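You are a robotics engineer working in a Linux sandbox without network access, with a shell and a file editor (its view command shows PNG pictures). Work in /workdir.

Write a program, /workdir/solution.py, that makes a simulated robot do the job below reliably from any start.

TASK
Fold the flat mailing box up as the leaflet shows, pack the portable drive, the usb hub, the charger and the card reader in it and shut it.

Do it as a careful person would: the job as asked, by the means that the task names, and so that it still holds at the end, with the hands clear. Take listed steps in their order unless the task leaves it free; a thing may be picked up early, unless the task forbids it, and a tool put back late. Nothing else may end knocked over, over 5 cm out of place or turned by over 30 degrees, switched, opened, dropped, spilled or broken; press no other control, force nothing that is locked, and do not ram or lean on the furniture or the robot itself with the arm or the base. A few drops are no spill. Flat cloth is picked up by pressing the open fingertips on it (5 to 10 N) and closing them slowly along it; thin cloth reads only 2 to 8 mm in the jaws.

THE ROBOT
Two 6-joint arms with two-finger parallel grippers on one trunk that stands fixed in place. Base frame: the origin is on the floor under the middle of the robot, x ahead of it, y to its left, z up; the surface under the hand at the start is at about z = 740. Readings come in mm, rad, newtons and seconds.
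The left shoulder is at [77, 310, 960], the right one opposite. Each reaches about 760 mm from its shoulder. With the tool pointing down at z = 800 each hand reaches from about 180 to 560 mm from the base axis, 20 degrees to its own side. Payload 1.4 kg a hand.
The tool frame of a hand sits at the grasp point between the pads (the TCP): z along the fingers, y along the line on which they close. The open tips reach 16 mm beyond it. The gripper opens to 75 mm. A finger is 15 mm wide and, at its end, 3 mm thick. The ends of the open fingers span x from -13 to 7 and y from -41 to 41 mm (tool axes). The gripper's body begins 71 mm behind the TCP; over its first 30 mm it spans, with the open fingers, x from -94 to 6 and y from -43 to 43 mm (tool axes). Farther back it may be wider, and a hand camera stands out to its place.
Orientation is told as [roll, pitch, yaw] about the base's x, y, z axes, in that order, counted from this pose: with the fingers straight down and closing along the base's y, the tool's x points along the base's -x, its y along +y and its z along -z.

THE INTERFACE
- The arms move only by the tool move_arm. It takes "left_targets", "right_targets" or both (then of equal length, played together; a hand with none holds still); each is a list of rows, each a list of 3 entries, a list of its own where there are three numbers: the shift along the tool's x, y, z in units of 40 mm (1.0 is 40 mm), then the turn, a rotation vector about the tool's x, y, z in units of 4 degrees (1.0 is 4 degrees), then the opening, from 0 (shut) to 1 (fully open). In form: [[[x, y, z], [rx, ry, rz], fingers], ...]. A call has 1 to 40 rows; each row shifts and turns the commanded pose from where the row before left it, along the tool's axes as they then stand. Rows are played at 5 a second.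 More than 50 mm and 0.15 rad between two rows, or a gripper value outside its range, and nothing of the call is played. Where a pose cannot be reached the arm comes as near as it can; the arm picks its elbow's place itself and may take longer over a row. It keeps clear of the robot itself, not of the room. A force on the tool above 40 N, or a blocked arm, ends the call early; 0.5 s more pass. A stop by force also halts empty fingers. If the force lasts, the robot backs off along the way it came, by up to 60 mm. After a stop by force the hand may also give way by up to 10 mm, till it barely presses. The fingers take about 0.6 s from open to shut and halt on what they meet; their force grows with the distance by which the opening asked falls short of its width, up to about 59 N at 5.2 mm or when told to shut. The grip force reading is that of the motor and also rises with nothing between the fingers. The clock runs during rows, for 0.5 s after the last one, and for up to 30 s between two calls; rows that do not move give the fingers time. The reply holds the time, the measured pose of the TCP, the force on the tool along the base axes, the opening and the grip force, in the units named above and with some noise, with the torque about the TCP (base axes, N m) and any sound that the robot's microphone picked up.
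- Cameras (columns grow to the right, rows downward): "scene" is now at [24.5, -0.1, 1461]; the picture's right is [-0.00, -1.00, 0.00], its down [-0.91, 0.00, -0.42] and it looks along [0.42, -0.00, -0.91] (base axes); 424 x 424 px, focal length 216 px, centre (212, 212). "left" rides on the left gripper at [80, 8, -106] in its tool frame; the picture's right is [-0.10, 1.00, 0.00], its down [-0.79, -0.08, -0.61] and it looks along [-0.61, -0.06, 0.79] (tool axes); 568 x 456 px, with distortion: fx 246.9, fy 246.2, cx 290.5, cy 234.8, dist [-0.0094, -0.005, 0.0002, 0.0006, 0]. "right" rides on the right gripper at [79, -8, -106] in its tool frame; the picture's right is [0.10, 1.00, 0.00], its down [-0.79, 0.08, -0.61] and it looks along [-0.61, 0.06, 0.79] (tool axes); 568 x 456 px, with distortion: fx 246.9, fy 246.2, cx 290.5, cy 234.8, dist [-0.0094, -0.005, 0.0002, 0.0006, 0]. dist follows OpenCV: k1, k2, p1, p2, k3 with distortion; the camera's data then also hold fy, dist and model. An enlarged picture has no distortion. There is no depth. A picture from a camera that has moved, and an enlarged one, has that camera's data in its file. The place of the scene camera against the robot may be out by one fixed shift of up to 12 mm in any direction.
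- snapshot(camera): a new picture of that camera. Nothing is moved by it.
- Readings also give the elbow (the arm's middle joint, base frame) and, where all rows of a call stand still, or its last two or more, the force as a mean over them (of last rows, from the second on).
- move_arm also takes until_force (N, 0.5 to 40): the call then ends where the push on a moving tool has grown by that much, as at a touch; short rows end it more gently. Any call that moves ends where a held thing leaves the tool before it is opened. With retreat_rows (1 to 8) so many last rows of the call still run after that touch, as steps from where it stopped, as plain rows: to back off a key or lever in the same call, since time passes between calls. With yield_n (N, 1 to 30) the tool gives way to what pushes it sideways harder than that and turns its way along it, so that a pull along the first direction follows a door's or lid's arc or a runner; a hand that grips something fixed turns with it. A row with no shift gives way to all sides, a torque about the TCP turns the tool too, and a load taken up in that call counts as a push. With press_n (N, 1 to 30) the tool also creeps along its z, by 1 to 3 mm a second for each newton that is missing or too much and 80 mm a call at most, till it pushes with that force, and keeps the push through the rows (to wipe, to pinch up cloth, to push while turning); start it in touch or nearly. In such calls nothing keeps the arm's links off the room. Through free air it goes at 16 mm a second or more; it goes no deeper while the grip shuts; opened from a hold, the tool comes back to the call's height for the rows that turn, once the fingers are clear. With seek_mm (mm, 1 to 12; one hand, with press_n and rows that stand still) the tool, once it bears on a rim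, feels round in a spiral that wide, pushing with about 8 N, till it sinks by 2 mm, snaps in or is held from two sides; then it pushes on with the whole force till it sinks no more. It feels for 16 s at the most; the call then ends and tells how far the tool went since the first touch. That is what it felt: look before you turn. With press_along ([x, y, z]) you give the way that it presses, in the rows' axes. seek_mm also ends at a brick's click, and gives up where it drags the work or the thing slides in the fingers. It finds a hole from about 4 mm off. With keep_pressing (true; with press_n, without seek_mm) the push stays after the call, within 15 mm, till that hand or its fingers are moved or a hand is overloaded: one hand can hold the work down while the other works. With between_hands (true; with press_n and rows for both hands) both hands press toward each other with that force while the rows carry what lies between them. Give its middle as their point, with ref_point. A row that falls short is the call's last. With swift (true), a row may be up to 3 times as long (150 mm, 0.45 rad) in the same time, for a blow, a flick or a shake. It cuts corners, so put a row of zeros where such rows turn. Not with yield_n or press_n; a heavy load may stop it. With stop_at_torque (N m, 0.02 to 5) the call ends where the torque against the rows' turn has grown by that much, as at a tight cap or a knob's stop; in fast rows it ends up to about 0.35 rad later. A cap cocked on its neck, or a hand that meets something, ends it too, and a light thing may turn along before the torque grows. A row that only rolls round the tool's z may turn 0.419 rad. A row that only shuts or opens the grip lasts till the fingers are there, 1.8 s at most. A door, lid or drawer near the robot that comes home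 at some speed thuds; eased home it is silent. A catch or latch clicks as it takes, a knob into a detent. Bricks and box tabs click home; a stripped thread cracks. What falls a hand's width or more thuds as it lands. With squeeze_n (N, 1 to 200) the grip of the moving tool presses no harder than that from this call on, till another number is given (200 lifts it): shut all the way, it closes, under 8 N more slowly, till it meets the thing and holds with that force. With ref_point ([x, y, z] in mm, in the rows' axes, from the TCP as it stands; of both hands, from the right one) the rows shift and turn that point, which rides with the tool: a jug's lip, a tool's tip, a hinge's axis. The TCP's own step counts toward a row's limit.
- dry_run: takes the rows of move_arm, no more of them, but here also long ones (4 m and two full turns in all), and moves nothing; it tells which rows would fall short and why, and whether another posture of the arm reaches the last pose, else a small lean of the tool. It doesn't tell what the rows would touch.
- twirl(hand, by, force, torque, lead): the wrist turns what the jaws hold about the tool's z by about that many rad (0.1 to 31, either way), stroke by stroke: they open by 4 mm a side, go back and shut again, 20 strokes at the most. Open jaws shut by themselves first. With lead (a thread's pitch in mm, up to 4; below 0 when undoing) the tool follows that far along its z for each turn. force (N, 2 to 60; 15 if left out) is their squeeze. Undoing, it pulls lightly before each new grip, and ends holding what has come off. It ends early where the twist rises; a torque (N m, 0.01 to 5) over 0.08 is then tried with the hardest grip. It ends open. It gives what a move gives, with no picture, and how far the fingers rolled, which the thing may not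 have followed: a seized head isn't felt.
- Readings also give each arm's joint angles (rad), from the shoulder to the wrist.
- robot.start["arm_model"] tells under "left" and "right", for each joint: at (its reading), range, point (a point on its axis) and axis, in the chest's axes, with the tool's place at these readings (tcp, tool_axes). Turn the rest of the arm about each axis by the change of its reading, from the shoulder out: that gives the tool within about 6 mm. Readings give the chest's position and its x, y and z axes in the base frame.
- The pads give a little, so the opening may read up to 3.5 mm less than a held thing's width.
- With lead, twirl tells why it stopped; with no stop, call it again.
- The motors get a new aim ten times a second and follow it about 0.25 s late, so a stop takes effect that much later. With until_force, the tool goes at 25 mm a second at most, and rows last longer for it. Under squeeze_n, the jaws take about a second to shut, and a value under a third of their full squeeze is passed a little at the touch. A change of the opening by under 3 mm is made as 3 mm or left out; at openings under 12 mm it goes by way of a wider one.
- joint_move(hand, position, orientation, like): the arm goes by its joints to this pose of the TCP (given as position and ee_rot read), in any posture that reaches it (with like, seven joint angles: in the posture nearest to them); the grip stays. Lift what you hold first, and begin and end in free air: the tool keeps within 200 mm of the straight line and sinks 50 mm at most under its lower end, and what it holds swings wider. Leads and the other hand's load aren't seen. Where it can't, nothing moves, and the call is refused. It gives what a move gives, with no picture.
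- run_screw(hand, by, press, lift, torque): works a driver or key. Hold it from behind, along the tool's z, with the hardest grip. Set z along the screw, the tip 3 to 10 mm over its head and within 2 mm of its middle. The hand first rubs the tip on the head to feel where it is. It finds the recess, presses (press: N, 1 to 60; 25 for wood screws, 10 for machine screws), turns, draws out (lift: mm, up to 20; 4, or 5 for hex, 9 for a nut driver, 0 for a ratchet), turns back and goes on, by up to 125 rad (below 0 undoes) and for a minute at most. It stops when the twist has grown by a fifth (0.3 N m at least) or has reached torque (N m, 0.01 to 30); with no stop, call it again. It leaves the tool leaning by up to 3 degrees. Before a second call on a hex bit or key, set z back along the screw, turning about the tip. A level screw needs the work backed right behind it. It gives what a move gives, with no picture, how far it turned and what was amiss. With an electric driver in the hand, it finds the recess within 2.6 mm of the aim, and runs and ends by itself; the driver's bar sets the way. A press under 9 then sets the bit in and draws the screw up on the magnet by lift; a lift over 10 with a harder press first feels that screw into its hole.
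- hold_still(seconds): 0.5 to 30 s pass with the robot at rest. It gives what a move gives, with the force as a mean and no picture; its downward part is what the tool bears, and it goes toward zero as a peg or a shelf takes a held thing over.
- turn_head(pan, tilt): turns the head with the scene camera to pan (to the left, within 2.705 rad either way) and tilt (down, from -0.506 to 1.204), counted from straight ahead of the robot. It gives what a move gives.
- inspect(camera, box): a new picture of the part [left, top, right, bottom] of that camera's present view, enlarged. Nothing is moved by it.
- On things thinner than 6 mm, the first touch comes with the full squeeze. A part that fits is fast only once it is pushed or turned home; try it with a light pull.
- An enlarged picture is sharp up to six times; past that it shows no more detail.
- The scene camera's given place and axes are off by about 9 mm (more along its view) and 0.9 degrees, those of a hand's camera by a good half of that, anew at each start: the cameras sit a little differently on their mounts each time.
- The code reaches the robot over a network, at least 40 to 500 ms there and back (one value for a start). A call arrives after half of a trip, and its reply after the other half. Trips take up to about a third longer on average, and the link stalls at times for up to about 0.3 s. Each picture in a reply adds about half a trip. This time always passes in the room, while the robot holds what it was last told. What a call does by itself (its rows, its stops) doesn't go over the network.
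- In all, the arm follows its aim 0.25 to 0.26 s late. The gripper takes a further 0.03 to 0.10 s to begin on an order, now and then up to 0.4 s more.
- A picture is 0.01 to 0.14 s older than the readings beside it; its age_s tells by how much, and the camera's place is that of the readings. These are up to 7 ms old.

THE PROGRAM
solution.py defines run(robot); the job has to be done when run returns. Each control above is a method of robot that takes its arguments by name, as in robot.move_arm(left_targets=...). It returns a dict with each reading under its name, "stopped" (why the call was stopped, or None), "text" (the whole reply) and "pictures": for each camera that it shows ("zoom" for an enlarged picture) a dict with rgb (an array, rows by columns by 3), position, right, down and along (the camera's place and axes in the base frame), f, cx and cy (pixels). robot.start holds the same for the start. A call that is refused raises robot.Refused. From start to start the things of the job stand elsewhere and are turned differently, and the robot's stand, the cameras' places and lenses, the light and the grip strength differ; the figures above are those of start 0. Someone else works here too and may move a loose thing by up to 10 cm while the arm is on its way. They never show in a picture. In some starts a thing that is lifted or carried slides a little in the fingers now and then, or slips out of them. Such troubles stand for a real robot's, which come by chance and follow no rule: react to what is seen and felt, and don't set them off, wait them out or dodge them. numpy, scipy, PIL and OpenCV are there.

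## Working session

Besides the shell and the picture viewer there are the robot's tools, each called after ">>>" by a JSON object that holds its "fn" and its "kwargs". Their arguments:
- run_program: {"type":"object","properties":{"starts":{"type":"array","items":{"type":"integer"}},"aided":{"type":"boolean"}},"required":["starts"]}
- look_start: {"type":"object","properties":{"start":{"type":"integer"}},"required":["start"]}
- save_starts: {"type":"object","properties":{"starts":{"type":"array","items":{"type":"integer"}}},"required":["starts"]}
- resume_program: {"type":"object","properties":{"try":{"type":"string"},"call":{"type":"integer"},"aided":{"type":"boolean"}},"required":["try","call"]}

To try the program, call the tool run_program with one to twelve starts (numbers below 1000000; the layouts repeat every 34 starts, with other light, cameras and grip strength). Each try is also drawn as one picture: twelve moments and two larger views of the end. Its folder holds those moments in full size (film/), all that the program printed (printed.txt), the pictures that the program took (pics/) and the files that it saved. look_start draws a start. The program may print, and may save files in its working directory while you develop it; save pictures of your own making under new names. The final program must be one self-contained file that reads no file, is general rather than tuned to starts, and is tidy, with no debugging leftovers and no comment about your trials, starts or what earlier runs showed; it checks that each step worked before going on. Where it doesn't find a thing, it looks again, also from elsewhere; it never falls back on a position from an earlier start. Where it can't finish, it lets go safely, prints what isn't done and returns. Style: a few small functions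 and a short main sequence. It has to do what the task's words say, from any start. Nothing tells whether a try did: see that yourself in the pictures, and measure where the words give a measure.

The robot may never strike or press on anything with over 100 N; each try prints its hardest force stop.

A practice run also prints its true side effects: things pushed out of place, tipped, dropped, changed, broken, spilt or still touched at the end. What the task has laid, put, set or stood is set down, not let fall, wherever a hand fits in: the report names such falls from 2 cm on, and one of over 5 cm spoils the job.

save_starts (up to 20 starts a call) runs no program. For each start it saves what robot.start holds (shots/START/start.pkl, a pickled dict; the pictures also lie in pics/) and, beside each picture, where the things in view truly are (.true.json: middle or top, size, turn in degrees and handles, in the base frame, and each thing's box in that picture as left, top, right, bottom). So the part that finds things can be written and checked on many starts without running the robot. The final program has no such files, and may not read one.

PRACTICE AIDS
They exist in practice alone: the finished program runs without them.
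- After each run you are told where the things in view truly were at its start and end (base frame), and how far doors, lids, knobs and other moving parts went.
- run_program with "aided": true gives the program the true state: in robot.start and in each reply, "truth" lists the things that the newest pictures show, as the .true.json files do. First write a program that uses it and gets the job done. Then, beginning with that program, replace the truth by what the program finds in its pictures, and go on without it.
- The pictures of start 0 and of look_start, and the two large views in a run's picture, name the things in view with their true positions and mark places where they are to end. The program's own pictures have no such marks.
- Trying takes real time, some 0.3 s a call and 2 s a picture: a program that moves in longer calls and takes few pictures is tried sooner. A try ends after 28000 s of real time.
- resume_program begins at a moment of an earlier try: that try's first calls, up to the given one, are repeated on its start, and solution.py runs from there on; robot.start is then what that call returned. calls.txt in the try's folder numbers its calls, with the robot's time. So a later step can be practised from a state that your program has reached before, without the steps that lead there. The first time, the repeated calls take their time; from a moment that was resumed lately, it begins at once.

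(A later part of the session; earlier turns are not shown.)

>>> {"fn": "run_program", "kwargs": {"starts": [20,21,22,23,24,25,26,27], "aided": false}}

```text
start 20: the program ran to its end; ended at 1057 s after 822 calls; force stops 0; side effects: none; picture: runs/120_start20/film.png
truly, at the start (base frame, mm): flat mailing box middle [341.0, -105.0, 741.0], turned -76.0 degrees; portable drive middle [290.0, 162.0, 748.0], turned -86.0 degrees; flat mailing box inside top [343.0, -104.0, 743.0], turned -76.0 degrees; usb hub middle [434.0, 110.0, 749.0], turned 4.0 degrees; charger middle [262.0, -294.0, 750.0], turned 66.0 degrees; card reader middle [560.0, -304.0, 748.0], turned -178.0 degrees; flat mailing box left side middle [312.0, 16.0, 741.0], turned to 0.0 degrees (shut 90.0, open 0.0); flat mailing box right side middle [371.0, -225.0, 741.0], turned to 0.0 degrees (shut 90.0, open 0.0); flat mailing box right front ear middle [277.0, -248.0, 741.0], turned to -0.0 degrees (shut 90.0, open 0.0); flat mailing box left front ear middle [218.0, -7.0, 741.0], turned to -0.0 degrees (shut 90.0, open 0.0); flat mailing box front wall middle [250.0, -127.0, 741.0], turned to -0.0 degrees (shut 90.0, open 0.0); flat mailing box left back ear middle [403.0, 38.0, 741.0], turned to 0.0 degrees (shut 90.0, open 0.0); flat mailing box right back ear middle [462.0, -203.0, 741.0], turned to 0.0 degrees (shut 90.0, open 0.0); flat mailing box wall top middle [224.0, -133.0, 741.0], turned to -0.0 degrees (shut 90.0, open 0.0); flat mailing box inner wall middle [200.0, -139.0, 741.0], turned to -0.0 degrees (shut 90.0, open 0.0); flat mailing box back wall middle [433.0, -82.0, 741.0], turned to -0.0 degrees (shut 90.0, open 0.0)
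truly, at the end (base frame, mm): flat mailing box middle [384.0, 68.0, 741.0], turned -177.0 degrees; portable drive middle [422.0, 44.0, 751.0], turned -87.0 degrees; flat mailing box inside top [385.0, 67.0, 743.0], turned -177.0 degrees; usb hub middle [422.0, 103.0, 752.0], turned -88.0 degrees; key brush middle [245.0, 445.0, 781.0], turned -90.0 degrees; air bulb middle [245.0, 385.0, 784.0], turned -90.0 degrees; lens pen middle [245.0, 505.0, 773.0], turned -90.0 degrees; purple cloth middle [446.0, 296.0, 760.0], its own corners [[392.0, 222.0, 742.0], [460.0, 269.0, 741.0], [571.0, 291.0, 741.0], [341.0, 377.0, 741.0]], 31% lying open; flat mailing box wall top middle [381.0, 137.0, 787.0], turned to 88.4 degrees (shut 90.0, open 0.0); kit tray middle [426.0, 540.0, 753.0], turned -90.0 degrees; flat mailing box front wall middle [381.0, 140.0, 764.0], turned to 89.4 degrees (shut 90.0, open 0.0); flat mailing box inner wall middle [382.0, 133.0, 765.0], turned to 90.7 degrees (shut 90.0, open 0.0); flat mailing box lid flap middle [382.0, 129.0, 763.0], turned to 84.9 degrees (shut 90.0, open 0.0); flat mailing box right side middle [283.0, 64.0, 764.0], turned to 89.7 degrees (shut 90.0, open 0.0); flat mailing box right lid wing middle [289.0, 59.0, 767.0], turned to 93.7 degrees (shut 90.0, open 0.0); flat mailing box lid middle [385.0, 61.0, 784.0], turned to 94.7 degrees (shut 90.0, open 0.0)
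truly, parts that move: flat mailing box left side turns from 90 (shut) to 0 (open) degrees: 0 at the start, 0 to 151.8 on the way, 91.3 at the end; flat mailing box right side turns from 90 (shut) to 0 (open) degrees: 0 at the start, 0 to 149.3 on the way, 89.7 at the end; flat mailing box right front ear turns from 90 (shut) to 0 (open) degrees: -0 at the start, -34.5 to 155 on the way, 89.6 at the end; flat mailing box left front ear turns from 90 (shut) to 0 (open) degrees: -0 at the start, -43.8 to 156.3 on the way, 89.6 at the end; flat mailing box front wall turns from 90 (shut) to 0 (open) degrees: -0 at the start, -0 to 99.7 on the way, 89.4 at the end; flat mailing box left back ear turns from 90 (shut) to 0 (open) degrees: 0 at the start, -43.7 to 172.1 on the way, 89.5 at the end; flat mailing box right back ear turns from 90 (shut) to 0 (open) degrees: 0 at the start, -34.5 to 172 on the way, 90.2 at the end; flat mailing box wall top turns from 90 (shut) to 0 (open) degrees: -0 at the start, -0 to 94.7 on the way, 88.4 at the end
moving the portable drive: the fingers missed it
The box is folded, packed and shut.

start 21: the program ran to its end; ended at 985 s after 696 calls; force stops 0; side effects: none; picture: runs/120_start21/film.png
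truly, at the start (base frame, mm): flat mailing box middle [427.0, -141.0, 741.0], turned -88.0 degrees; portable drive middle [333.0, 118.0, 748.0], turned 126.0 degrees; flat mailing box inside top [429.0, -141.0, 743.0], turned -88.0 degrees; usb hub middle [578.0, 64.0, 749.0], turned -133.0 degrees; charger middle [338.0, -340.0, 750.0], turned -126.0 degrees; card reader middle [465.0, -350.0, 748.0], turned -97.0 degrees; flat mailing box left front ear middle [326.0, -20.0, 741.0], turned to -0.0 degrees (shut 90.0, open 0.0); flat mailing box left side middle [423.0, -17.0, 741.0], turned to 0.0 degrees (shut 90.0, open 0.0); flat mailing box right front ear middle [334.0, -268.0, 741.0], turned to -0.0 degrees (shut 90.0, open 0.0); flat mailing box inner wall middle [281.0, -145.0, 741.0], turned to 0.0 degrees (shut 90.0, open 0.0); flat mailing box wall top middle [307.0, -145.0, 741.0], turned to -0.0 degrees (shut 90.0, open 0.0); flat mailing box front wall middle [333.0, -144.0, 741.0], turned to -0.0 degrees (shut 90.0, open 0.0); flat mailing box right side middle [431.0, -265.0, 741.0], turned to 0.0 degrees (shut 90.0, open 0.0); flat mailing box left back ear middle [517.0, -14.0, 741.0], turned to 0.0 degrees (shut 90.0, open 0.0); air bulb middle [295.0, 335.0, 784.0], turned -90.0 degrees; flat mailing box right back ear middle [524.0, -262.0, 741.0], turned to 0.0 degrees (shut 90.0, open 0.0)
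truly, at the end (base frame, mm): flat mailing box middle [387.0, 71.0, 741.0], turned 180.0 degrees; portable drive middle [425.0, 45.0, 751.0], turned 90.0 degrees; flat mailing box inside top [387.0, 69.0, 743.0], turned 180.0 degrees; usb hub middle [428.0, 101.0, 752.0], turned 90.0 degrees; charger middle [337.0, 43.0, 753.0], turned 89.0 degrees; card reader middle [339.0, 99.0, 751.0], turned -90.0 degrees; key brush middle [295.0, 395.0, 781.0], turned -90.0 degrees; air bulb middle [295.0, 335.0, 784.0], turned -90.0 degrees; lens pen middle [295.0, 455.0, 773.0], turned -90.0 degrees; flat mailing box wall top middle [387.0, 139.0, 787.0], turned to 90.0 degrees (shut 90.0, open 0.0); flat mailing box front wall middle [387.0, 143.0, 764.0], turned to 89.4 degrees (shut 90.0, open 0.0); flat mailing box inner wall middle [387.0, 135.0, 764.0], turned to 89.1 degrees (shut 90.0, open 0.0); purple cloth middle [496.0, 246.0, 759.0], its own corners [[442.0, 172.0, 741.0], [509.0, 219.0, 741.0], [622.0, 242.0, 741.0], [390.0, 327.0, 741.0]], 31% lying open; kit tray middle [476.0, 490.0, 753.0], turned -90.0 degrees; flat mailing box lid flap middle [387.0, 131.0, 762.0], turned to 84.4 degrees (shut 90.0, open 0.0); flat mailing box right side middle [285.0, 71.0, 764.0], turned to 89.7 degrees (shut 90.0, open 0.0)
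truly, parts that move: flat mailing box left front ear turns from 90 (shut) to 0 (open) degrees: -0 at the start, -37.6 to 156.7 on the way, 89.6 at the end; flat mailing box left side turns from 90 (shut) to 0 (open) degrees: 0 at the start, 0 to 150.2 on the way, 91.5 at the end; flat mailing box right front ear turns from 90 (shut) to 0 (open) degrees: -0 at the start, -39.7 to 151.6 on the way, 89.6 at the end; flat mailing box inner wall turns from 90 (shut) to 0 (open) degrees: 0 at the start, 0 to 112.6 on the way, 89.1 at the end; flat mailing box wall top turns from 90 (shut) to 0 (open) degrees: -0 at the start, -0 to 97.7 on the way, 90 at the end; flat mailing box front wall turns from 90 (shut) to 0 (open) degrees: -0 at the start, -0 to 96.4 on the way, 89.4 at the end; flat mailing box right side turns from 90 (shut) to 0 (open) degrees: 0 at the start, 0 to 150.8 on the way, 89.7 at the end; flat mailing box left back ear turns from 90 (shut) to 0 (open) degrees: 0 at the start, -37.6 to 172.1 on the way, 89.5 at the end
moving the usb hub: a pose was out of reach
The box is folded, packed and shut.

start 22: the program ran to its end; ended at 1040 s after 659 calls; force stops 1, the hardest at 40 N; side effects: none; picture: runs/120_start22/film.png
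truly, at the start (base frame, mm): flat mailing box middle [441.0, -16.0, 741.0], turned -88.0 degrees; portable drive middle [381.0, 210.0, 748.0], turned 5.0 degrees; flat mailing box inside top [442.0, -16.0, 743.0], turned -88.0 degrees; usb hub middle [521.0, 245.0, 749.0], turned 96.0 degrees; charger middle [297.0, -245.0, 750.0], turned -126.0 degrees; card reader middle [433.0, -271.0, 748.0], turned 46.0 degrees; flat mailing box right front ear middle [347.0, -143.0, 741.0], turned to -0.0 degrees (shut 90.0, open 0.0); flat mailing box right side middle [444.0, -141.0, 741.0], turned to 0.0 degrees (shut 90.0, open 0.0); flat mailing box left front ear middle [340.0, 105.0, 741.0], turned to -0.0 degrees (shut 90.0, open 0.0); flat mailing box front wall middle [346.0, -19.0, 741.0], turned to -0.0 degrees (shut 90.0, open 0.0); flat mailing box wall top middle [320.0, -20.0, 741.0], turned to -0.0 degrees (shut 90.0, open 0.0); flat mailing box inner wall middle [295.0, -21.0, 741.0], turned to 0.0 degrees (shut 90.0, open 0.0); flat mailing box left side middle [437.0, 108.0, 741.0], turned to 0.0 degrees (shut 90.0, open 0.0); flat mailing box right back ear middle [538.0, -137.0, 741.0], turned to 0.0 degrees (shut 90.0, open 0.0); flat mailing box back wall middle [535.0, -14.0, 741.0], turned to -0.0 degrees (shut 90.0, open 0.0); flat mailing box left back ear middle [530.0, 110.0, 741.0], turned to 0.0 degrees (shut 90.0, open 0.0)
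truly, at the end (base frame, mm): flat mailing box middle [381.0, 69.0, 741.0], turned -178.0 degrees; flat mailing box inside top [381.0, 67.0, 743.0], turned -178.0 degrees; usb hub middle [419.0, 101.0, 752.0], turned -88.0 degrees; air bulb middle [295.0, 435.0, 784.0], turned -90.0 degrees; key brush middle [295.0, 495.0, 781.0], turned -90.0 degrees; lens pen middle [295.0, 555.0, 773.0], turned -90.0 degrees; purple cloth middle [496.0, 346.0, 760.0], its own corners [[442.0, 272.0, 742.0], [510.0, 319.0, 741.0], [621.0, 341.0, 741.0], [391.0, 427.0, 741.0]], 31% lying open; flat mailing box wall top middle [378.0, 137.0, 787.0], turned to 89.5 degrees (shut 90.0, open 0.0); flat mailing box front wall middle [378.0, 141.0, 764.0], turned to 89.4 degrees (shut 90.0, open 0.0); flat mailing box inner wall middle [378.0, 134.0, 764.0], turned to 89.6 degrees (shut 90.0, open 0.0); flat mailing box lid flap middle [379.0, 129.0, 762.0], turned to 84.4 degrees (shut 90.0, open 0.0); flat mailing box right side middle [279.0, 65.0, 764.0], turned to 89.7 degrees (shut 90.0, open 0.0); flat mailing box right lid wing middle [285.0, 60.0, 766.0], turned to 93.5 degrees (shut 90.0, open 0.0); supply tester middle [220.0, -710.0, 751.0], turned -176.0 degrees; kit tray middle [476.0, 590.0, 753.0], turned -90.0 degrees; flat mailing box lid middle [381.0, 62.0, 784.0], turned to 95.1 degrees (shut 90.0, open 0.0)
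truly, parts that move: flat mailing box right front ear turns from 90 (shut) to 0 (open) degrees: -0 at the start, -35.6 to 155.9 on the way, 89.6 at the end; flat mailing box right side turns from 90 (shut) to 0 (open) degrees: 0 at the start, 0 to 149.6 on the way, 89.7 at the end; flat mailing box left front ear turns from 90 (shut) to 0 (open) degrees: -0 at the start, -37.8 to 157.3 on the way, 89.6 at the end; flat mailing box front wall turns from 90 (shut) to 0 (open) degrees: -0 at the start, -0 to 101.3 on the way, 89.4 at the end; flat mailing box wall top turns from 90 (shut) to 0 (open) degrees: -0 at the start, -0 to 98.5 on the way, 89.5 at the end; flat mailing box inner wall turns from 90 (shut) to 0 (open) degrees: 0 at the start, 0 to 111.1 on the way, 89.6 at the end; flat mailing box left side turns from 90 (shut) to 0 (open) degrees: 0 at the start, 0 to 150.2 on the way, 91.4 at the end; flat mailing box right back ear turns from 90 (shut) to 0 (open) degrees: 0 at the start, -35.5 to 172.1 on the way, 89.9 at the end
shutting the lid: stopped in row 3 (right hand): the force on the tool passed its limit at 40 N (the readings are from after the stop); the commanded pose is now the measured one
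The box is folded, packed and shut.

start 23: the program ran to its end; ended at 1332 s after 833 calls; force stops 0; side effects: none; picture: runs/120_start23/film.png
truly, at the start (base frame, mm): flat mailing box middle [414.0, 67.0, 741.0], turned -114.0 degrees; portable drive middle [301.0, 259.0, 748.0], turned -84.0 degrees; flat mailing box inside top [415.0, 66.0, 743.0], turned -114.0 degrees; usb hub middle [492.0, 277.0, 749.0], turned 85.0 degrees; charger middle [525.0, -155.0, 750.0], turned -124.0 degrees; card reader middle [424.0, -159.0, 748.0], turned 126.0 degrees; flat mailing box left front ear middle [375.0, 219.0, 741.0], turned to -0.0 degrees (shut 90.0, open 0.0); flat mailing box inner wall middle [280.0, 125.0, 741.0], turned to 0.0 degrees (shut 90.0, open 0.0); flat mailing box wall top middle [303.0, 115.0, 741.0], turned to -0.0 degrees (shut 90.0, open 0.0); flat mailing box front wall middle [327.0, 105.0, 741.0], turned to -0.0 degrees (shut 90.0, open 0.0); flat mailing box left side middle [463.0, 181.0, 741.0], turned to 0.0 degrees (shut 90.0, open 0.0); supply tester middle [220.0, -610.0, 751.0], turned -176.0 degrees; flat mailing box right front ear middle [275.0, -8.0, 741.0], turned to -0.0 degrees (shut 90.0, open 0.0); flat mailing box left back ear middle [549.0, 143.0, 741.0], turned to 0.0 degrees (shut 90.0, open 0.0); purple cloth middle [496.0, 446.0, 760.0], its own corners [[442.0, 372.0, 742.0], [510.0, 419.0, 741.0], [621.0, 441.0, 741.0], [391.0, 527.0, 741.0]], 31% lying open; flat mailing box back wall middle [500.0, 29.0, 741.0], turned to -0.0 degrees (shut 90.0, open 0.0)
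truly, at the end (base frame, mm): flat mailing box middle [387.0, 61.0, 741.0], turned -180.0 degrees; portable drive middle [422.0, 36.0, 751.0], turned 90.0 degrees; flat mailing box inside top [387.0, 59.0, 743.0], turned -180.0 degrees; usb hub middle [423.0, 95.0, 752.0], turned -90.0 degrees; charger middle [336.0, 32.0, 753.0], turned -90.0 degrees; card reader middle [335.0, 85.0, 751.0], turned 90.0 degrees; air bulb middle [295.0, 535.0, 784.0], turned -90.0 degrees; key brush middle [295.0, 595.0, 781.0], turned -90.0 degrees; supply tester middle [220.0, -610.0, 751.0], turned -176.0 degrees; flat mailing box lid flap middle [388.0, -207.0, 755.0], turned to 0.6 degrees (shut 90.0, open 0.0); purple cloth middle [496.0, 446.0, 760.0], its own corners [[442.0, 372.0, 742.0], [510.0, 419.0, 741.0], [621.0, 441.0, 741.0], [391.0, 527.0, 741.0]], 31% lying open; lens pen middle [295.0, 655.0, 773.0], turned -90.0 degrees; flat mailing box right lid wing middle [292.0, -125.0, 766.0], turned to 94.7 degrees (shut 90.0, open 0.0); flat mailing box wall top middle [387.0, 129.0, 787.0], turned to 88.8 degrees (shut 90.0, open 0.0); wide supply plug middle [76.0, -606.0, 745.0], turned 165.0 degrees; flat mailing box front wall middle [387.0, 132.0, 764.0], turned to 89.4 degrees (shut 90.0, open 0.0)
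truly, parts that move: flat mailing box left front ear turns from 90 (shut) to 0 (open) degrees: -0 at the start, -42.1 to 153.2 on the way, 89.6 at the end; flat mailing box inner wall turns from 90 (shut) to 0 (open) degrees: 0 at the start, 0 to 112.2 on the way, 90.3 at the end; flat mailing box wall top turns from 90 (shut) to 0 (open) degrees: -0 at the start, -0 to 97.6 on the way, 88.8 at the end; flat mailing box front wall turns from 90 (shut) to 0 (open) degrees: -0 at the start, -0 to 94.7 on the way, 89.4 at the end; flat mailing box left side turns from 90 (shut) to 0 (open) degrees: 0 at the start, 0 to 151.4 on the way, 91.4 at the end; flat mailing box right front ear turns from 90 (shut) to 0 (open) degrees: -0 at the start, -48.7 to 156.1 on the way, 89.6 at the end; flat mailing box left back ear turns from 90 (shut) to 0 (open) degrees: 0 at the start, -42.1 to 172.1 on the way, 92.8 at the end; flat mailing box back wall turns from 90 (shut) to 0 (open) degrees: -0 at the start, -0.9 to 33.4 on the way, 4.2 at the end
moving the usb hub: the fingers missed it
folding the tuck flap: the flap does not fold
folding the tuck flap: the flap does not fold
folding the tuck flap: the flap does not fold
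folding the tuck flap: the flap does not fold
Gave up at: folding the tuck flap. Not done: shutting the box.

start 24: the program ran to its end; ended at 953 s after 583 calls; force stops 0; side effects: none; picture: runs/120_start24/film.png
truly, at the start (base frame, mm): flat mailing box middle [476.0, -10.0, 741.0], turned -92.0 degrees; portable drive middle [374.0, 193.0, 748.0], turned -95.0 degrees; flat mailing box inside top [478.0, -10.0, 743.0], turned -92.0 degrees; usb hub middle [577.0, 198.0, 749.0], turned 13.0 degrees; charger middle [350.0, -266.0, 750.0], turned -161.0 degrees; card reader middle [481.0, -263.0, 748.0], turned 177.0 degrees; flat mailing box left front ear middle [383.0, 117.0, 741.0], turned to -0.0 degrees (shut 90.0, open 0.0); flat mailing box right front ear middle [376.0, -131.0, 741.0], turned to -0.0 degrees (shut 90.0, open 0.0); flat mailing box left side middle [480.0, 114.0, 741.0], turned to 0.0 degrees (shut 90.0, open 0.0); flat mailing box right side middle [473.0, -134.0, 741.0], turned to 0.0 degrees (shut 90.0, open 0.0); flat mailing box wall top middle [356.0, -7.0, 741.0], turned to -0.0 degrees (shut 90.0, open 0.0); flat mailing box inner wall middle [331.0, -6.0, 741.0], turned to 0.0 degrees (shut 90.0, open 0.0); flat mailing box front wall middle [382.0, -7.0, 741.0], turned to -0.0 degrees (shut 90.0, open 0.0); flat mailing box left back ear middle [573.0, 112.0, 741.0], turned to 0.0 degrees (shut 90.0, open 0.0); flat mailing box right back ear middle [567.0, -136.0, 741.0], turned to 0.0 degrees (shut 90.0, open 0.0); purple cloth middle [546.0, 346.0, 760.0], its own corners [[492.0, 272.0, 742.0], [560.0, 320.0, 741.0], [671.0, 341.0, 741.0], [440.0, 428.0, 741.0]], 31% lying open
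truly, at the end (base frame, mm): flat mailing box middle [381.0, 77.0, 741.0], turned -178.0 degrees; portable drive middle [420.0, 53.0, 751.0], turned 92.0 degrees; flat mailing box inside top [381.0, 76.0, 743.0], turned -178.0 degrees; usb hub middle [421.0, 108.0, 752.0], turned -89.0 degrees; air bulb middle [345.0, 435.0, 784.0], turned -90.0 degrees; key brush middle [345.0, 495.0, 781.0], turned -90.0 degrees; lens pen middle [345.0, 555.0, 773.0], turned -90.0 degrees; flat mailing box wall top middle [379.0, 146.0, 787.0], turned to 88.6 degrees (shut 90.0, open 0.0); flat mailing box front wall middle [379.0, 149.0, 764.0], turned to 89.4 degrees (shut 90.0, open 0.0); flat mailing box inner wall middle [379.0, 142.0, 765.0], turned to 90.5 degrees (shut 90.0, open 0.0); flat mailing box lid flap middle [379.0, 138.0, 763.0], turned to 84.5 degrees (shut 90.0, open 0.0); purple cloth middle [546.0, 346.0, 760.0], its own corners [[492.0, 272.0, 742.0], [560.0, 320.0, 741.0], [671.0, 341.0, 741.0], [440.0, 428.0, 741.0]], 31% lying open; flat mailing box right side middle [279.0, 75.0, 764.0], turned to 89.7 degrees (shut 90.0, open 0.0); flat mailing box right lid wing middle [285.0, 70.0, 767.0], turned to 93.7 degrees (shut 90.0, open 0.0); flat mailing box lid middle [381.0, 70.0, 784.0], turned to 95.1 degrees (shut 90.0, open 0.0); supply tester middle [270.0, -710.0, 751.0], turned -176.0 degrees
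truly, parts that move: flat mailing box left front ear turns from 90 (shut) to 0 (open) degrees: -0 at the start, -35 to 158.6 on the way, 89.6 at the end; flat mailing box right front ear turns from 90 (shut) to 0 (open) degrees: -0 at the start, -28.3 to 154.6 on the way, 89.6 at the end; flat mailing box left side turns from 90 (shut) to 0 (open) degrees: 0 at the start, 0 to 149.4 on the way, 91.5 at the end; flat mailing box right side turns from 90 (shut) to 0 (open) degrees: 0 at the start, 0 to 147.6 on the way, 89.7 at the end; flat mailing box wall top turns from 90 (shut) to 0 (open) degrees: -0 at the start, -0 to 97 on the way, 88.6 at the end; flat mailing box inner wall turns from 90 (shut) to 0 (open) degrees: 0 at the start, 0 to 111.6 on the way, 90.5 at the end; flat mailing box front wall turns from 90 (shut) to 0 (open) degrees: -0 at the start, -0 to 103.5 on the way, 89.4 at the end; flat mailing box left back ear turns from 90 (shut) to 0 (open) degrees: 0 at the start, -35 to 172.1 on the way, 89.5 at the end
The box is folded, packed and shut.

start 25: the program ran to its end; ended at 1291 s after 945 calls; force stops 0; side effects: none; picture: runs/120_start25/film.png
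truly, at the start (base frame, mm): flat mailing box middle [283.0, 26.0, 741.0], turned -66.0 degrees; portable drive middle [254.0, 287.0, 748.0], turned 161.0 degrees; flat mailing box inside top [285.0, 26.0, 743.0], turned -66.0 degrees; usb hub middle [330.0, 253.0, 749.0], turned 0.0 degrees; charger middle [280.0, -177.0, 750.0], turned -156.0 degrees; card reader middle [432.0, -189.0, 748.0], turned -146.0 degrees; flat mailing box left back ear middle [318.0, 177.0, 741.0], turned to 0.0 degrees (shut 90.0, open 0.0); flat mailing box left lid wing middle [407.0, 206.0, 741.0], turned to 0.0 degrees (shut 90.0, open 0.0); flat mailing box right front ear middle [246.0, -127.0, 741.0], turned to -0.0 degrees (shut 90.0, open 0.0); flat mailing box right side middle [334.0, -88.0, 741.0], turned to 0.0 degrees (shut 90.0, open 0.0); flat mailing box front wall middle [197.0, -13.0, 741.0], turned to -0.0 degrees (shut 90.0, open 0.0); flat mailing box wall top middle [174.0, -24.0, 741.0], turned to -0.0 degrees (shut 90.0, open 0.0); flat mailing box left side middle [233.0, 139.0, 741.0], turned to 0.0 degrees (shut 90.0, open 0.0); flat mailing box inner wall middle [151.0, -34.0, 741.0], turned to -0.0 degrees (shut 90.0, open 0.0); flat mailing box back wall middle [370.0, 64.0, 741.0], turned to -0.0 degrees (shut 90.0, open 0.0); flat mailing box lid middle [451.0, 100.0, 741.0], turned to -0.0 degrees (shut 90.0, open 0.0)
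truly, at the end (base frame, mm): flat mailing box middle [387.0, 53.0, 741.0], turned -179.0 degrees; portable drive middle [424.0, 28.0, 751.0], turned -89.0 degrees; flat mailing box inside top [387.0, 52.0, 743.0], turned -179.0 degrees; usb hub middle [429.0, 85.0, 752.0], turned -90.0 degrees; charger middle [334.0, 19.0, 753.0], turned 91.0 degrees; card reader middle [338.0, 80.0, 751.0], turned 91.0 degrees; air bulb middle [195.0, 485.0, 784.0], turned -90.0 degrees; key brush middle [195.0, 545.0, 781.0], turned -90.0 degrees; purple cloth middle [396.0, 396.0, 760.0], its own corners [[342.0, 322.0, 742.0], [410.0, 369.0, 741.0], [521.0, 391.0, 741.0], [291.0, 477.0, 741.0]], 31% lying open; flat mailing box lid flap middle [390.0, -189.0, 813.0], turned to 52.7 degrees (shut 90.0, open 0.0); lens pen middle [195.0, 605.0, 773.0], turned -90.0 degrees; flat mailing box right lid wing middle [293.0, -121.0, 785.0], turned to 95.1 degrees (shut 90.0, open 0.0); flat mailing box wall top middle [386.0, 122.0, 787.0], turned to 87.1 degrees (shut 90.0, open 0.0); flat mailing box lid middle [389.0, -124.0, 769.0], turned to 24.1 degrees (shut 90.0, open 0.0); flat mailing box front wall middle [386.0, 125.0, 764.0], turned to 89.4 degrees (shut 90.0, open 0.0); kit tray middle [376.0, 640.0, 753.0], turned -90.0 degrees
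truly, parts that move: flat mailing box left back ear turns from 90 (shut) to 0 (open) degrees: 0 at the start, -21.8 to 143 on the way, 66.2 at the end; flat mailing box left lid wing turns from 90 (shut) to 0 (open) degrees: 0 at the start, 0 to 172 on the way, 95 at the end; flat mailing box right front ear turns from 90 (shut) to 0 (open) degrees: -0 at the start, -38.8 to 154.1 on the way, 89.6 at the end; flat mailing box right side turns from 90 (shut) to 0 (open) degrees: 0 at the start, 0 to 150.5 on the way, 89.2 at the end; flat mailing box front wall turns from 90 (shut) to 0 (open) degrees: -0 at the start, -0 to 102.6 on the way, 89.4 at the end; flat mailing box wall top turns from 90 (shut) to 0 (open) degrees: -0 at the start, -0 to 98.6 on the way, 87.1 at the end; flat mailing box left side turns from 90 (shut) to 0 (open) degrees: 0 at the start, 0 to 144.8 on the way, 89.7 at the end; flat mailing box inner wall turns from 90 (shut) to 0 (open) degrees: -0 at the start, -0 to 110.6 on the way, 91.9 at the end
folding the side walls up: a pose was out of reach
folding the ears in: the left hand is not where it should be
moving the portable drive: a pose was out of reach
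shutting the lid: the right hand is not where it should be
shutting the lid: the right hand is not where it should be
shutting the lid: the right hand is not where it should be
shutting the lid: the right hand is not where it should be
shutting the lid: the right hand is not where it should be
Gave up at: shutting the lid. Not done: shutting the box.

start 26: the program ran to its end; ended at 223 s after 162 calls; force stops 0; side effects: none; picture: runs/120_start26/film.png
truly, at the start (base frame, mm): flat mailing box middle [357.0, 94.0, 741.0], turned -86.0 degrees; portable drive middle [251.0, 307.0, 748.0], turned -165.0 degrees; flat mailing box inside top [359.0, 94.0, 743.0], turned -86.0 degrees; usb hub middle [363.0, 313.0, 749.0], turned 44.0 degrees; charger middle [261.0, -122.0, 750.0], turned 137.0 degrees; card reader middle [455.0, -157.0, 748.0], turned -140.0 degrees; flat mailing box right front ear middle [269.0, -36.0, 741.0], turned to -0.0 degrees (shut 90.0, open 0.0); flat mailing box right side middle [366.0, -30.0, 741.0], turned to 0.0 degrees (shut 90.0, open 0.0); flat mailing box front wall middle [263.0, 88.0, 741.0], turned to -0.0 degrees (shut 90.0, open 0.0); flat mailing box wall top middle [237.0, 86.0, 741.0], turned to -0.0 degrees (shut 90.0, open 0.0); flat mailing box left side middle [348.0, 218.0, 741.0], turned to 0.0 degrees (shut 90.0, open 0.0); flat mailing box inner wall middle [212.0, 84.0, 741.0], turned to 0.0 degrees (shut 90.0, open 0.0); flat mailing box left front ear middle [252.0, 211.0, 741.0], turned to -0.0 degrees (shut 90.0, open 0.0); flat mailing box left back ear middle [442.0, 224.0, 741.0], turned to 0.0 degrees (shut 90.0, open 0.0); flat mailing box right back ear middle [459.0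, -23.0, 741.0], turned to 0.0 degrees (shut 90.0, open 0.0); flat mailing box back wall middle [451.0, 101.0, 741.0], turned to -0.0 degrees (shut 90.0, open 0.0)
truly, at the end (base frame, mm): flat mailing box middle [357.0, 94.0, 741.0], turned -86.0 degrees; portable drive middle [251.0, 307.0, 748.0], turned -165.0 degrees; flat mailing box inside top [359.0, 94.0, 743.0], turned -86.0 degrees; usb hub middle [363.0, 313.0, 749.0], turned 44.0 degrees; charger middle [261.0, -122.0, 750.0], turned 137.0 degrees; card reader middle [455.0, -157.0, 748.0], turned -140.0 degrees; air bulb middle [245.0, 535.0, 784.0], turned -90.0 degrees; key brush middle [245.0, 595.0, 781.0], turned -90.0 degrees; purple cloth middle [446.0, 446.0, 760.0], its own corners [[392.0, 372.0, 742.0], [460.0, 419.0, 741.0], [571.0, 441.0, 741.0], [341.0, 527.0, 741.0]], 31% lying open; flat mailing box left front ear middle [252.0, 211.0, 741.0], turned to -0.0 degrees (shut 90.0, open 0.0); flat mailing box left side middle [348.0, 218.0, 741.0], turned to 0.0 degrees (shut 90.0, open 0.0); supply tester middle [170.0, -610.0, 751.0], turned -176.0 degrees; lens pen middle [245.0, 655.0, 773.0], turned -90.0 degrees; flat mailing box left back ear middle [442.0, 224.0, 741.0], turned to 0.0 degrees (shut 90.0, open 0.0); wide supply plug middle [26.0, -606.0, 745.0], turned 165.0 degrees; flat mailing box front wall middle [263.0, 88.0, 741.0], turned to -0.0 degrees (shut 90.0, open 0.0)
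truly, parts that move: flat mailing box right front ear turns from 90 (shut) to 0 (open) degrees: -0 at the start, -0 to -0 on the way, -0 at the end; flat mailing box right side turns from 90 (shut) to 0 (open) degrees: 0 at the start, 0 to 0 on the way, 0 at the end; flat mailing box front wall turns from 90 (shut) to 0 (open) degrees: -0 at the start, -0 to -0 on the way, -0 at the end; flat mailing box wall top turns from 90 (shut) to 0 (open) degrees: -0 at the start, -0 to -0 on the way, -0 at the end; flat mailing box left side turns from 90 (shut) to 0 (open) degrees: 0 at the start, 0 to 0 on the way, 0 at the end; flat mailing box inner wall turns from 90 (shut) to 0 (open) degrees: 0 at the start, 0 to 0 on the way, 0 at the end; flat mailing box left front ear turns from 90 (shut) to 0 (open) degrees: -0 at the start, -0 to -0 on the way, -0 at the end; flat mailing box left back ear turns from 90 (shut) to 0 (open) degrees: 0 at the start, 0 to 0 on the way, 0 at the end
Gave up at: finding the portable drive. Not done: folding the tray, packing the devices, shutting the box.

start 27: the program ran to its end; ended at 1057 s after 785 calls; force stops 0; side effects: none; picture: runs/120_start27/film.png
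truly, at the start (base frame, mm): flat mailing box middle [390.0, 78.0, 741.0], turned -96.0 degrees; portable drive middle [303.0, 338.0, 748.0], turned -48.0 degrees; flat mailing box inside top [392.0, 78.0, 743.0], turned -96.0 degrees; usb hub middle [463.0, 290.0, 749.0], turned -93.0 degrees; charger middle [564.0, -154.0, 750.0], turned 137.0 degrees; card reader middle [393.0, -182.0, 748.0], turned -33.0 degrees; flat mailing box right front ear middle [282.0, -36.0, 741.0], turned to -0.0 degrees (shut 90.0, open 0.0); flat mailing box right side middle [378.0, -46.0, 741.0], turned to 0.0 degrees (shut 90.0, open 0.0); air bulb middle [245.0, 535.0, 784.0], turned -90.0 degrees; key brush middle [245.0, 595.0, 781.0], turned -90.0 degrees; flat mailing box right back ear middle [471.0, -55.0, 741.0], turned to 0.0 degrees (shut 90.0, open 0.0); flat mailing box front wall middle [297.0, 87.0, 741.0], turned to -0.0 degrees (shut 90.0, open 0.0); flat mailing box wall top middle [271.0, 90.0, 741.0], turned to -0.0 degrees (shut 90.0, open 0.0); lens pen middle [245.0, 655.0, 773.0], turned -90.0 degrees; flat mailing box inner wall middle [246.0, 92.0, 741.0], turned to 0.0 degrees (shut 90.0, open 0.0); flat mailing box back wall middle [484.0, 69.0, 741.0], turned to -0.0 degrees (shut 90.0, open 0.0)
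truly, at the end (base frame, mm): flat mailing box middle [381.0, 63.0, 741.0], turned -178.0 degrees; portable drive middle [417.0, 40.0, 751.0], turned 93.0 degrees; flat mailing box inside top [381.0, 61.0, 743.0], turned -178.0 degrees; usb hub middle [417.0, 96.0, 752.0], turned 92.0 degrees; charger middle [328.0, 32.0, 753.0], turned 93.0 degrees; card reader middle [331.0, 88.0, 751.0], turned -88.0 degrees; air bulb middle [245.0, 535.0, 784.0], turned -90.0 degrees; key brush middle [245.0, 595.0, 781.0], turned -90.0 degrees; purple cloth middle [446.0, 446.0, 760.0], its own corners [[392.0, 372.0, 742.0], [460.0, 420.0, 741.0], [571.0, 441.0, 741.0], [340.0, 528.0, 741.0]], 31% lying open; flat mailing box lid flap middle [390.0, -204.0, 755.0], turned to 0.5 degrees (shut 90.0, open 0.0); supply tester middle [170.0, -610.0, 751.0], turned -176.0 degrees; lens pen middle [245.0, 655.0, 773.0], turned -90.0 degrees; flat mailing box right lid wing middle [291.0, -125.0, 766.0], turned to 93.7 degrees (shut 90.0, open 0.0); flat mailing box wall top middle [379.0, 131.0, 787.0], turned to 89.8 degrees (shut 90.0, open 0.0); flat mailing box front wall middle [379.0, 135.0, 764.0], turned to 89.4 degrees (shut 90.0, open 0.0); flat mailing box inner wall middle [379.0, 127.0, 764.0], turned to 89.3 degrees (shut 90.0, open 0.0)
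truly, parts that move: flat mailing box right front ear turns from 90 (shut) to 0 (open) degrees: -0 at the start, -37.8 to 157.2 on the way, 89.6 at the end; flat mailing box right side turns from 90 (shut) to 0 (open) degrees: 0 at the start, 0 to 150.2 on the way, 89.5 at the end; flat mailing box right back ear turns from 90 (shut) to 0 (open) degrees: 0 at the start, -37.8 to 172.1 on the way, 90.4 at the end; flat mailing box front wall turns from 90 (shut) to 0 (open) degrees: -0 at the start, -0 to 101.4 on the way, 89.4 at the end; flat mailing box wall top turns from 90 (shut) to 0 (open) degrees: -0 at the start, -0 to 98.5 on the way, 89.8 at the end; flat mailing box inner wall turns from 90 (shut) to 0 (open) degrees: 0 at the start, 0 to 111.7 on the way, 89.3 at the end; flat mailing box back wall turns from 90 (shut) to 0 (open) degrees: -0 at the start, -1.3 to 35.3 on the way, 4.2 at the end; flat mailing box left front ear turns from 90 (shut) to 0 (open) degrees: -0 at the start, -45.7 to 152.7 on the way, 89.6 at the end
folding the tuck flap: the flap does not fold
folding the tuck flap: the flap does not fold
folding the tuck flap: the flap does not fold
folding the tuck flap: the flap does not fold
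Gave up at: folding the tuck flap. Not done: shutting the box.
```

```bash
cd /workdir; for s in 23 25 26 27; do echo "== $s"; ls runs/120_start$s | head; cat runs/120_start$s/printed.txt | tail -20; wc -l runs/120_start$s/calls.txt; done; wc -l src/*.py
```

```text
== 23
calls.txt
film
film.png
pics
printed.txt
solution.py
moving the usb hub: the fingers missed it
folding the tuck flap: the flap does not fold
folding the tuck flap: the flap does not fold
folding the tuck flap: the flap does not fold
folding the tuck flap: the flap does not fold
Gave up at: folding the tuck flap. Not done: shutting the box.
833 runs/120_start23/calls.txt
== 25
calls.txt
film
film.png
pics
printed.txt
solution.py
folding the side walls up: a pose was out of reach
folding the ears in: the left hand is not where it should be
moving the portable drive: a pose was out of reach
shutting the lid: the right hand is not where it should be
shutting the lid: the right hand is not where it should be
shutting the lid: the right hand is not where it should be
shutting the lid: the right hand is not where it should be
shutting the lid: the right hand is not where it should be
Gave up at: shutting the lid. Not done: shutting the box.
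945 runs/120_start25/calls.txt
== 26
calls.txt
film
film.png
pics
printed.txt
solution.py
Gave up at: finding the portable drive. Not done: folding the tray, packing the devices, shutting the box.
162 runs/120_start26/calls.txt
== 27
calls.txt
film
film.png
pics
printed.txt
solution.py
folding the tuck flap: the flap does not fold
folding the tuck flap: the flap does not fold
folding the tuck flap: the flap does not fold
folding the tuck flap: the flap does not fold
Gave up at: folding the tuck flap. Not done: shutting the box.
785 runs/120_start27/calls.txt
  139 src/a_base.py
  152 src/b_arm.py
  319 src/c_see.py
  183 src/d_rig.py
  180 src/e_calibrate.py
   98 src/f_hold.py
  251 src/g_tray.py
  309 src/h_items.py
  170 src/i_lid.py
   69 src/j_main.py
 1870 total
```

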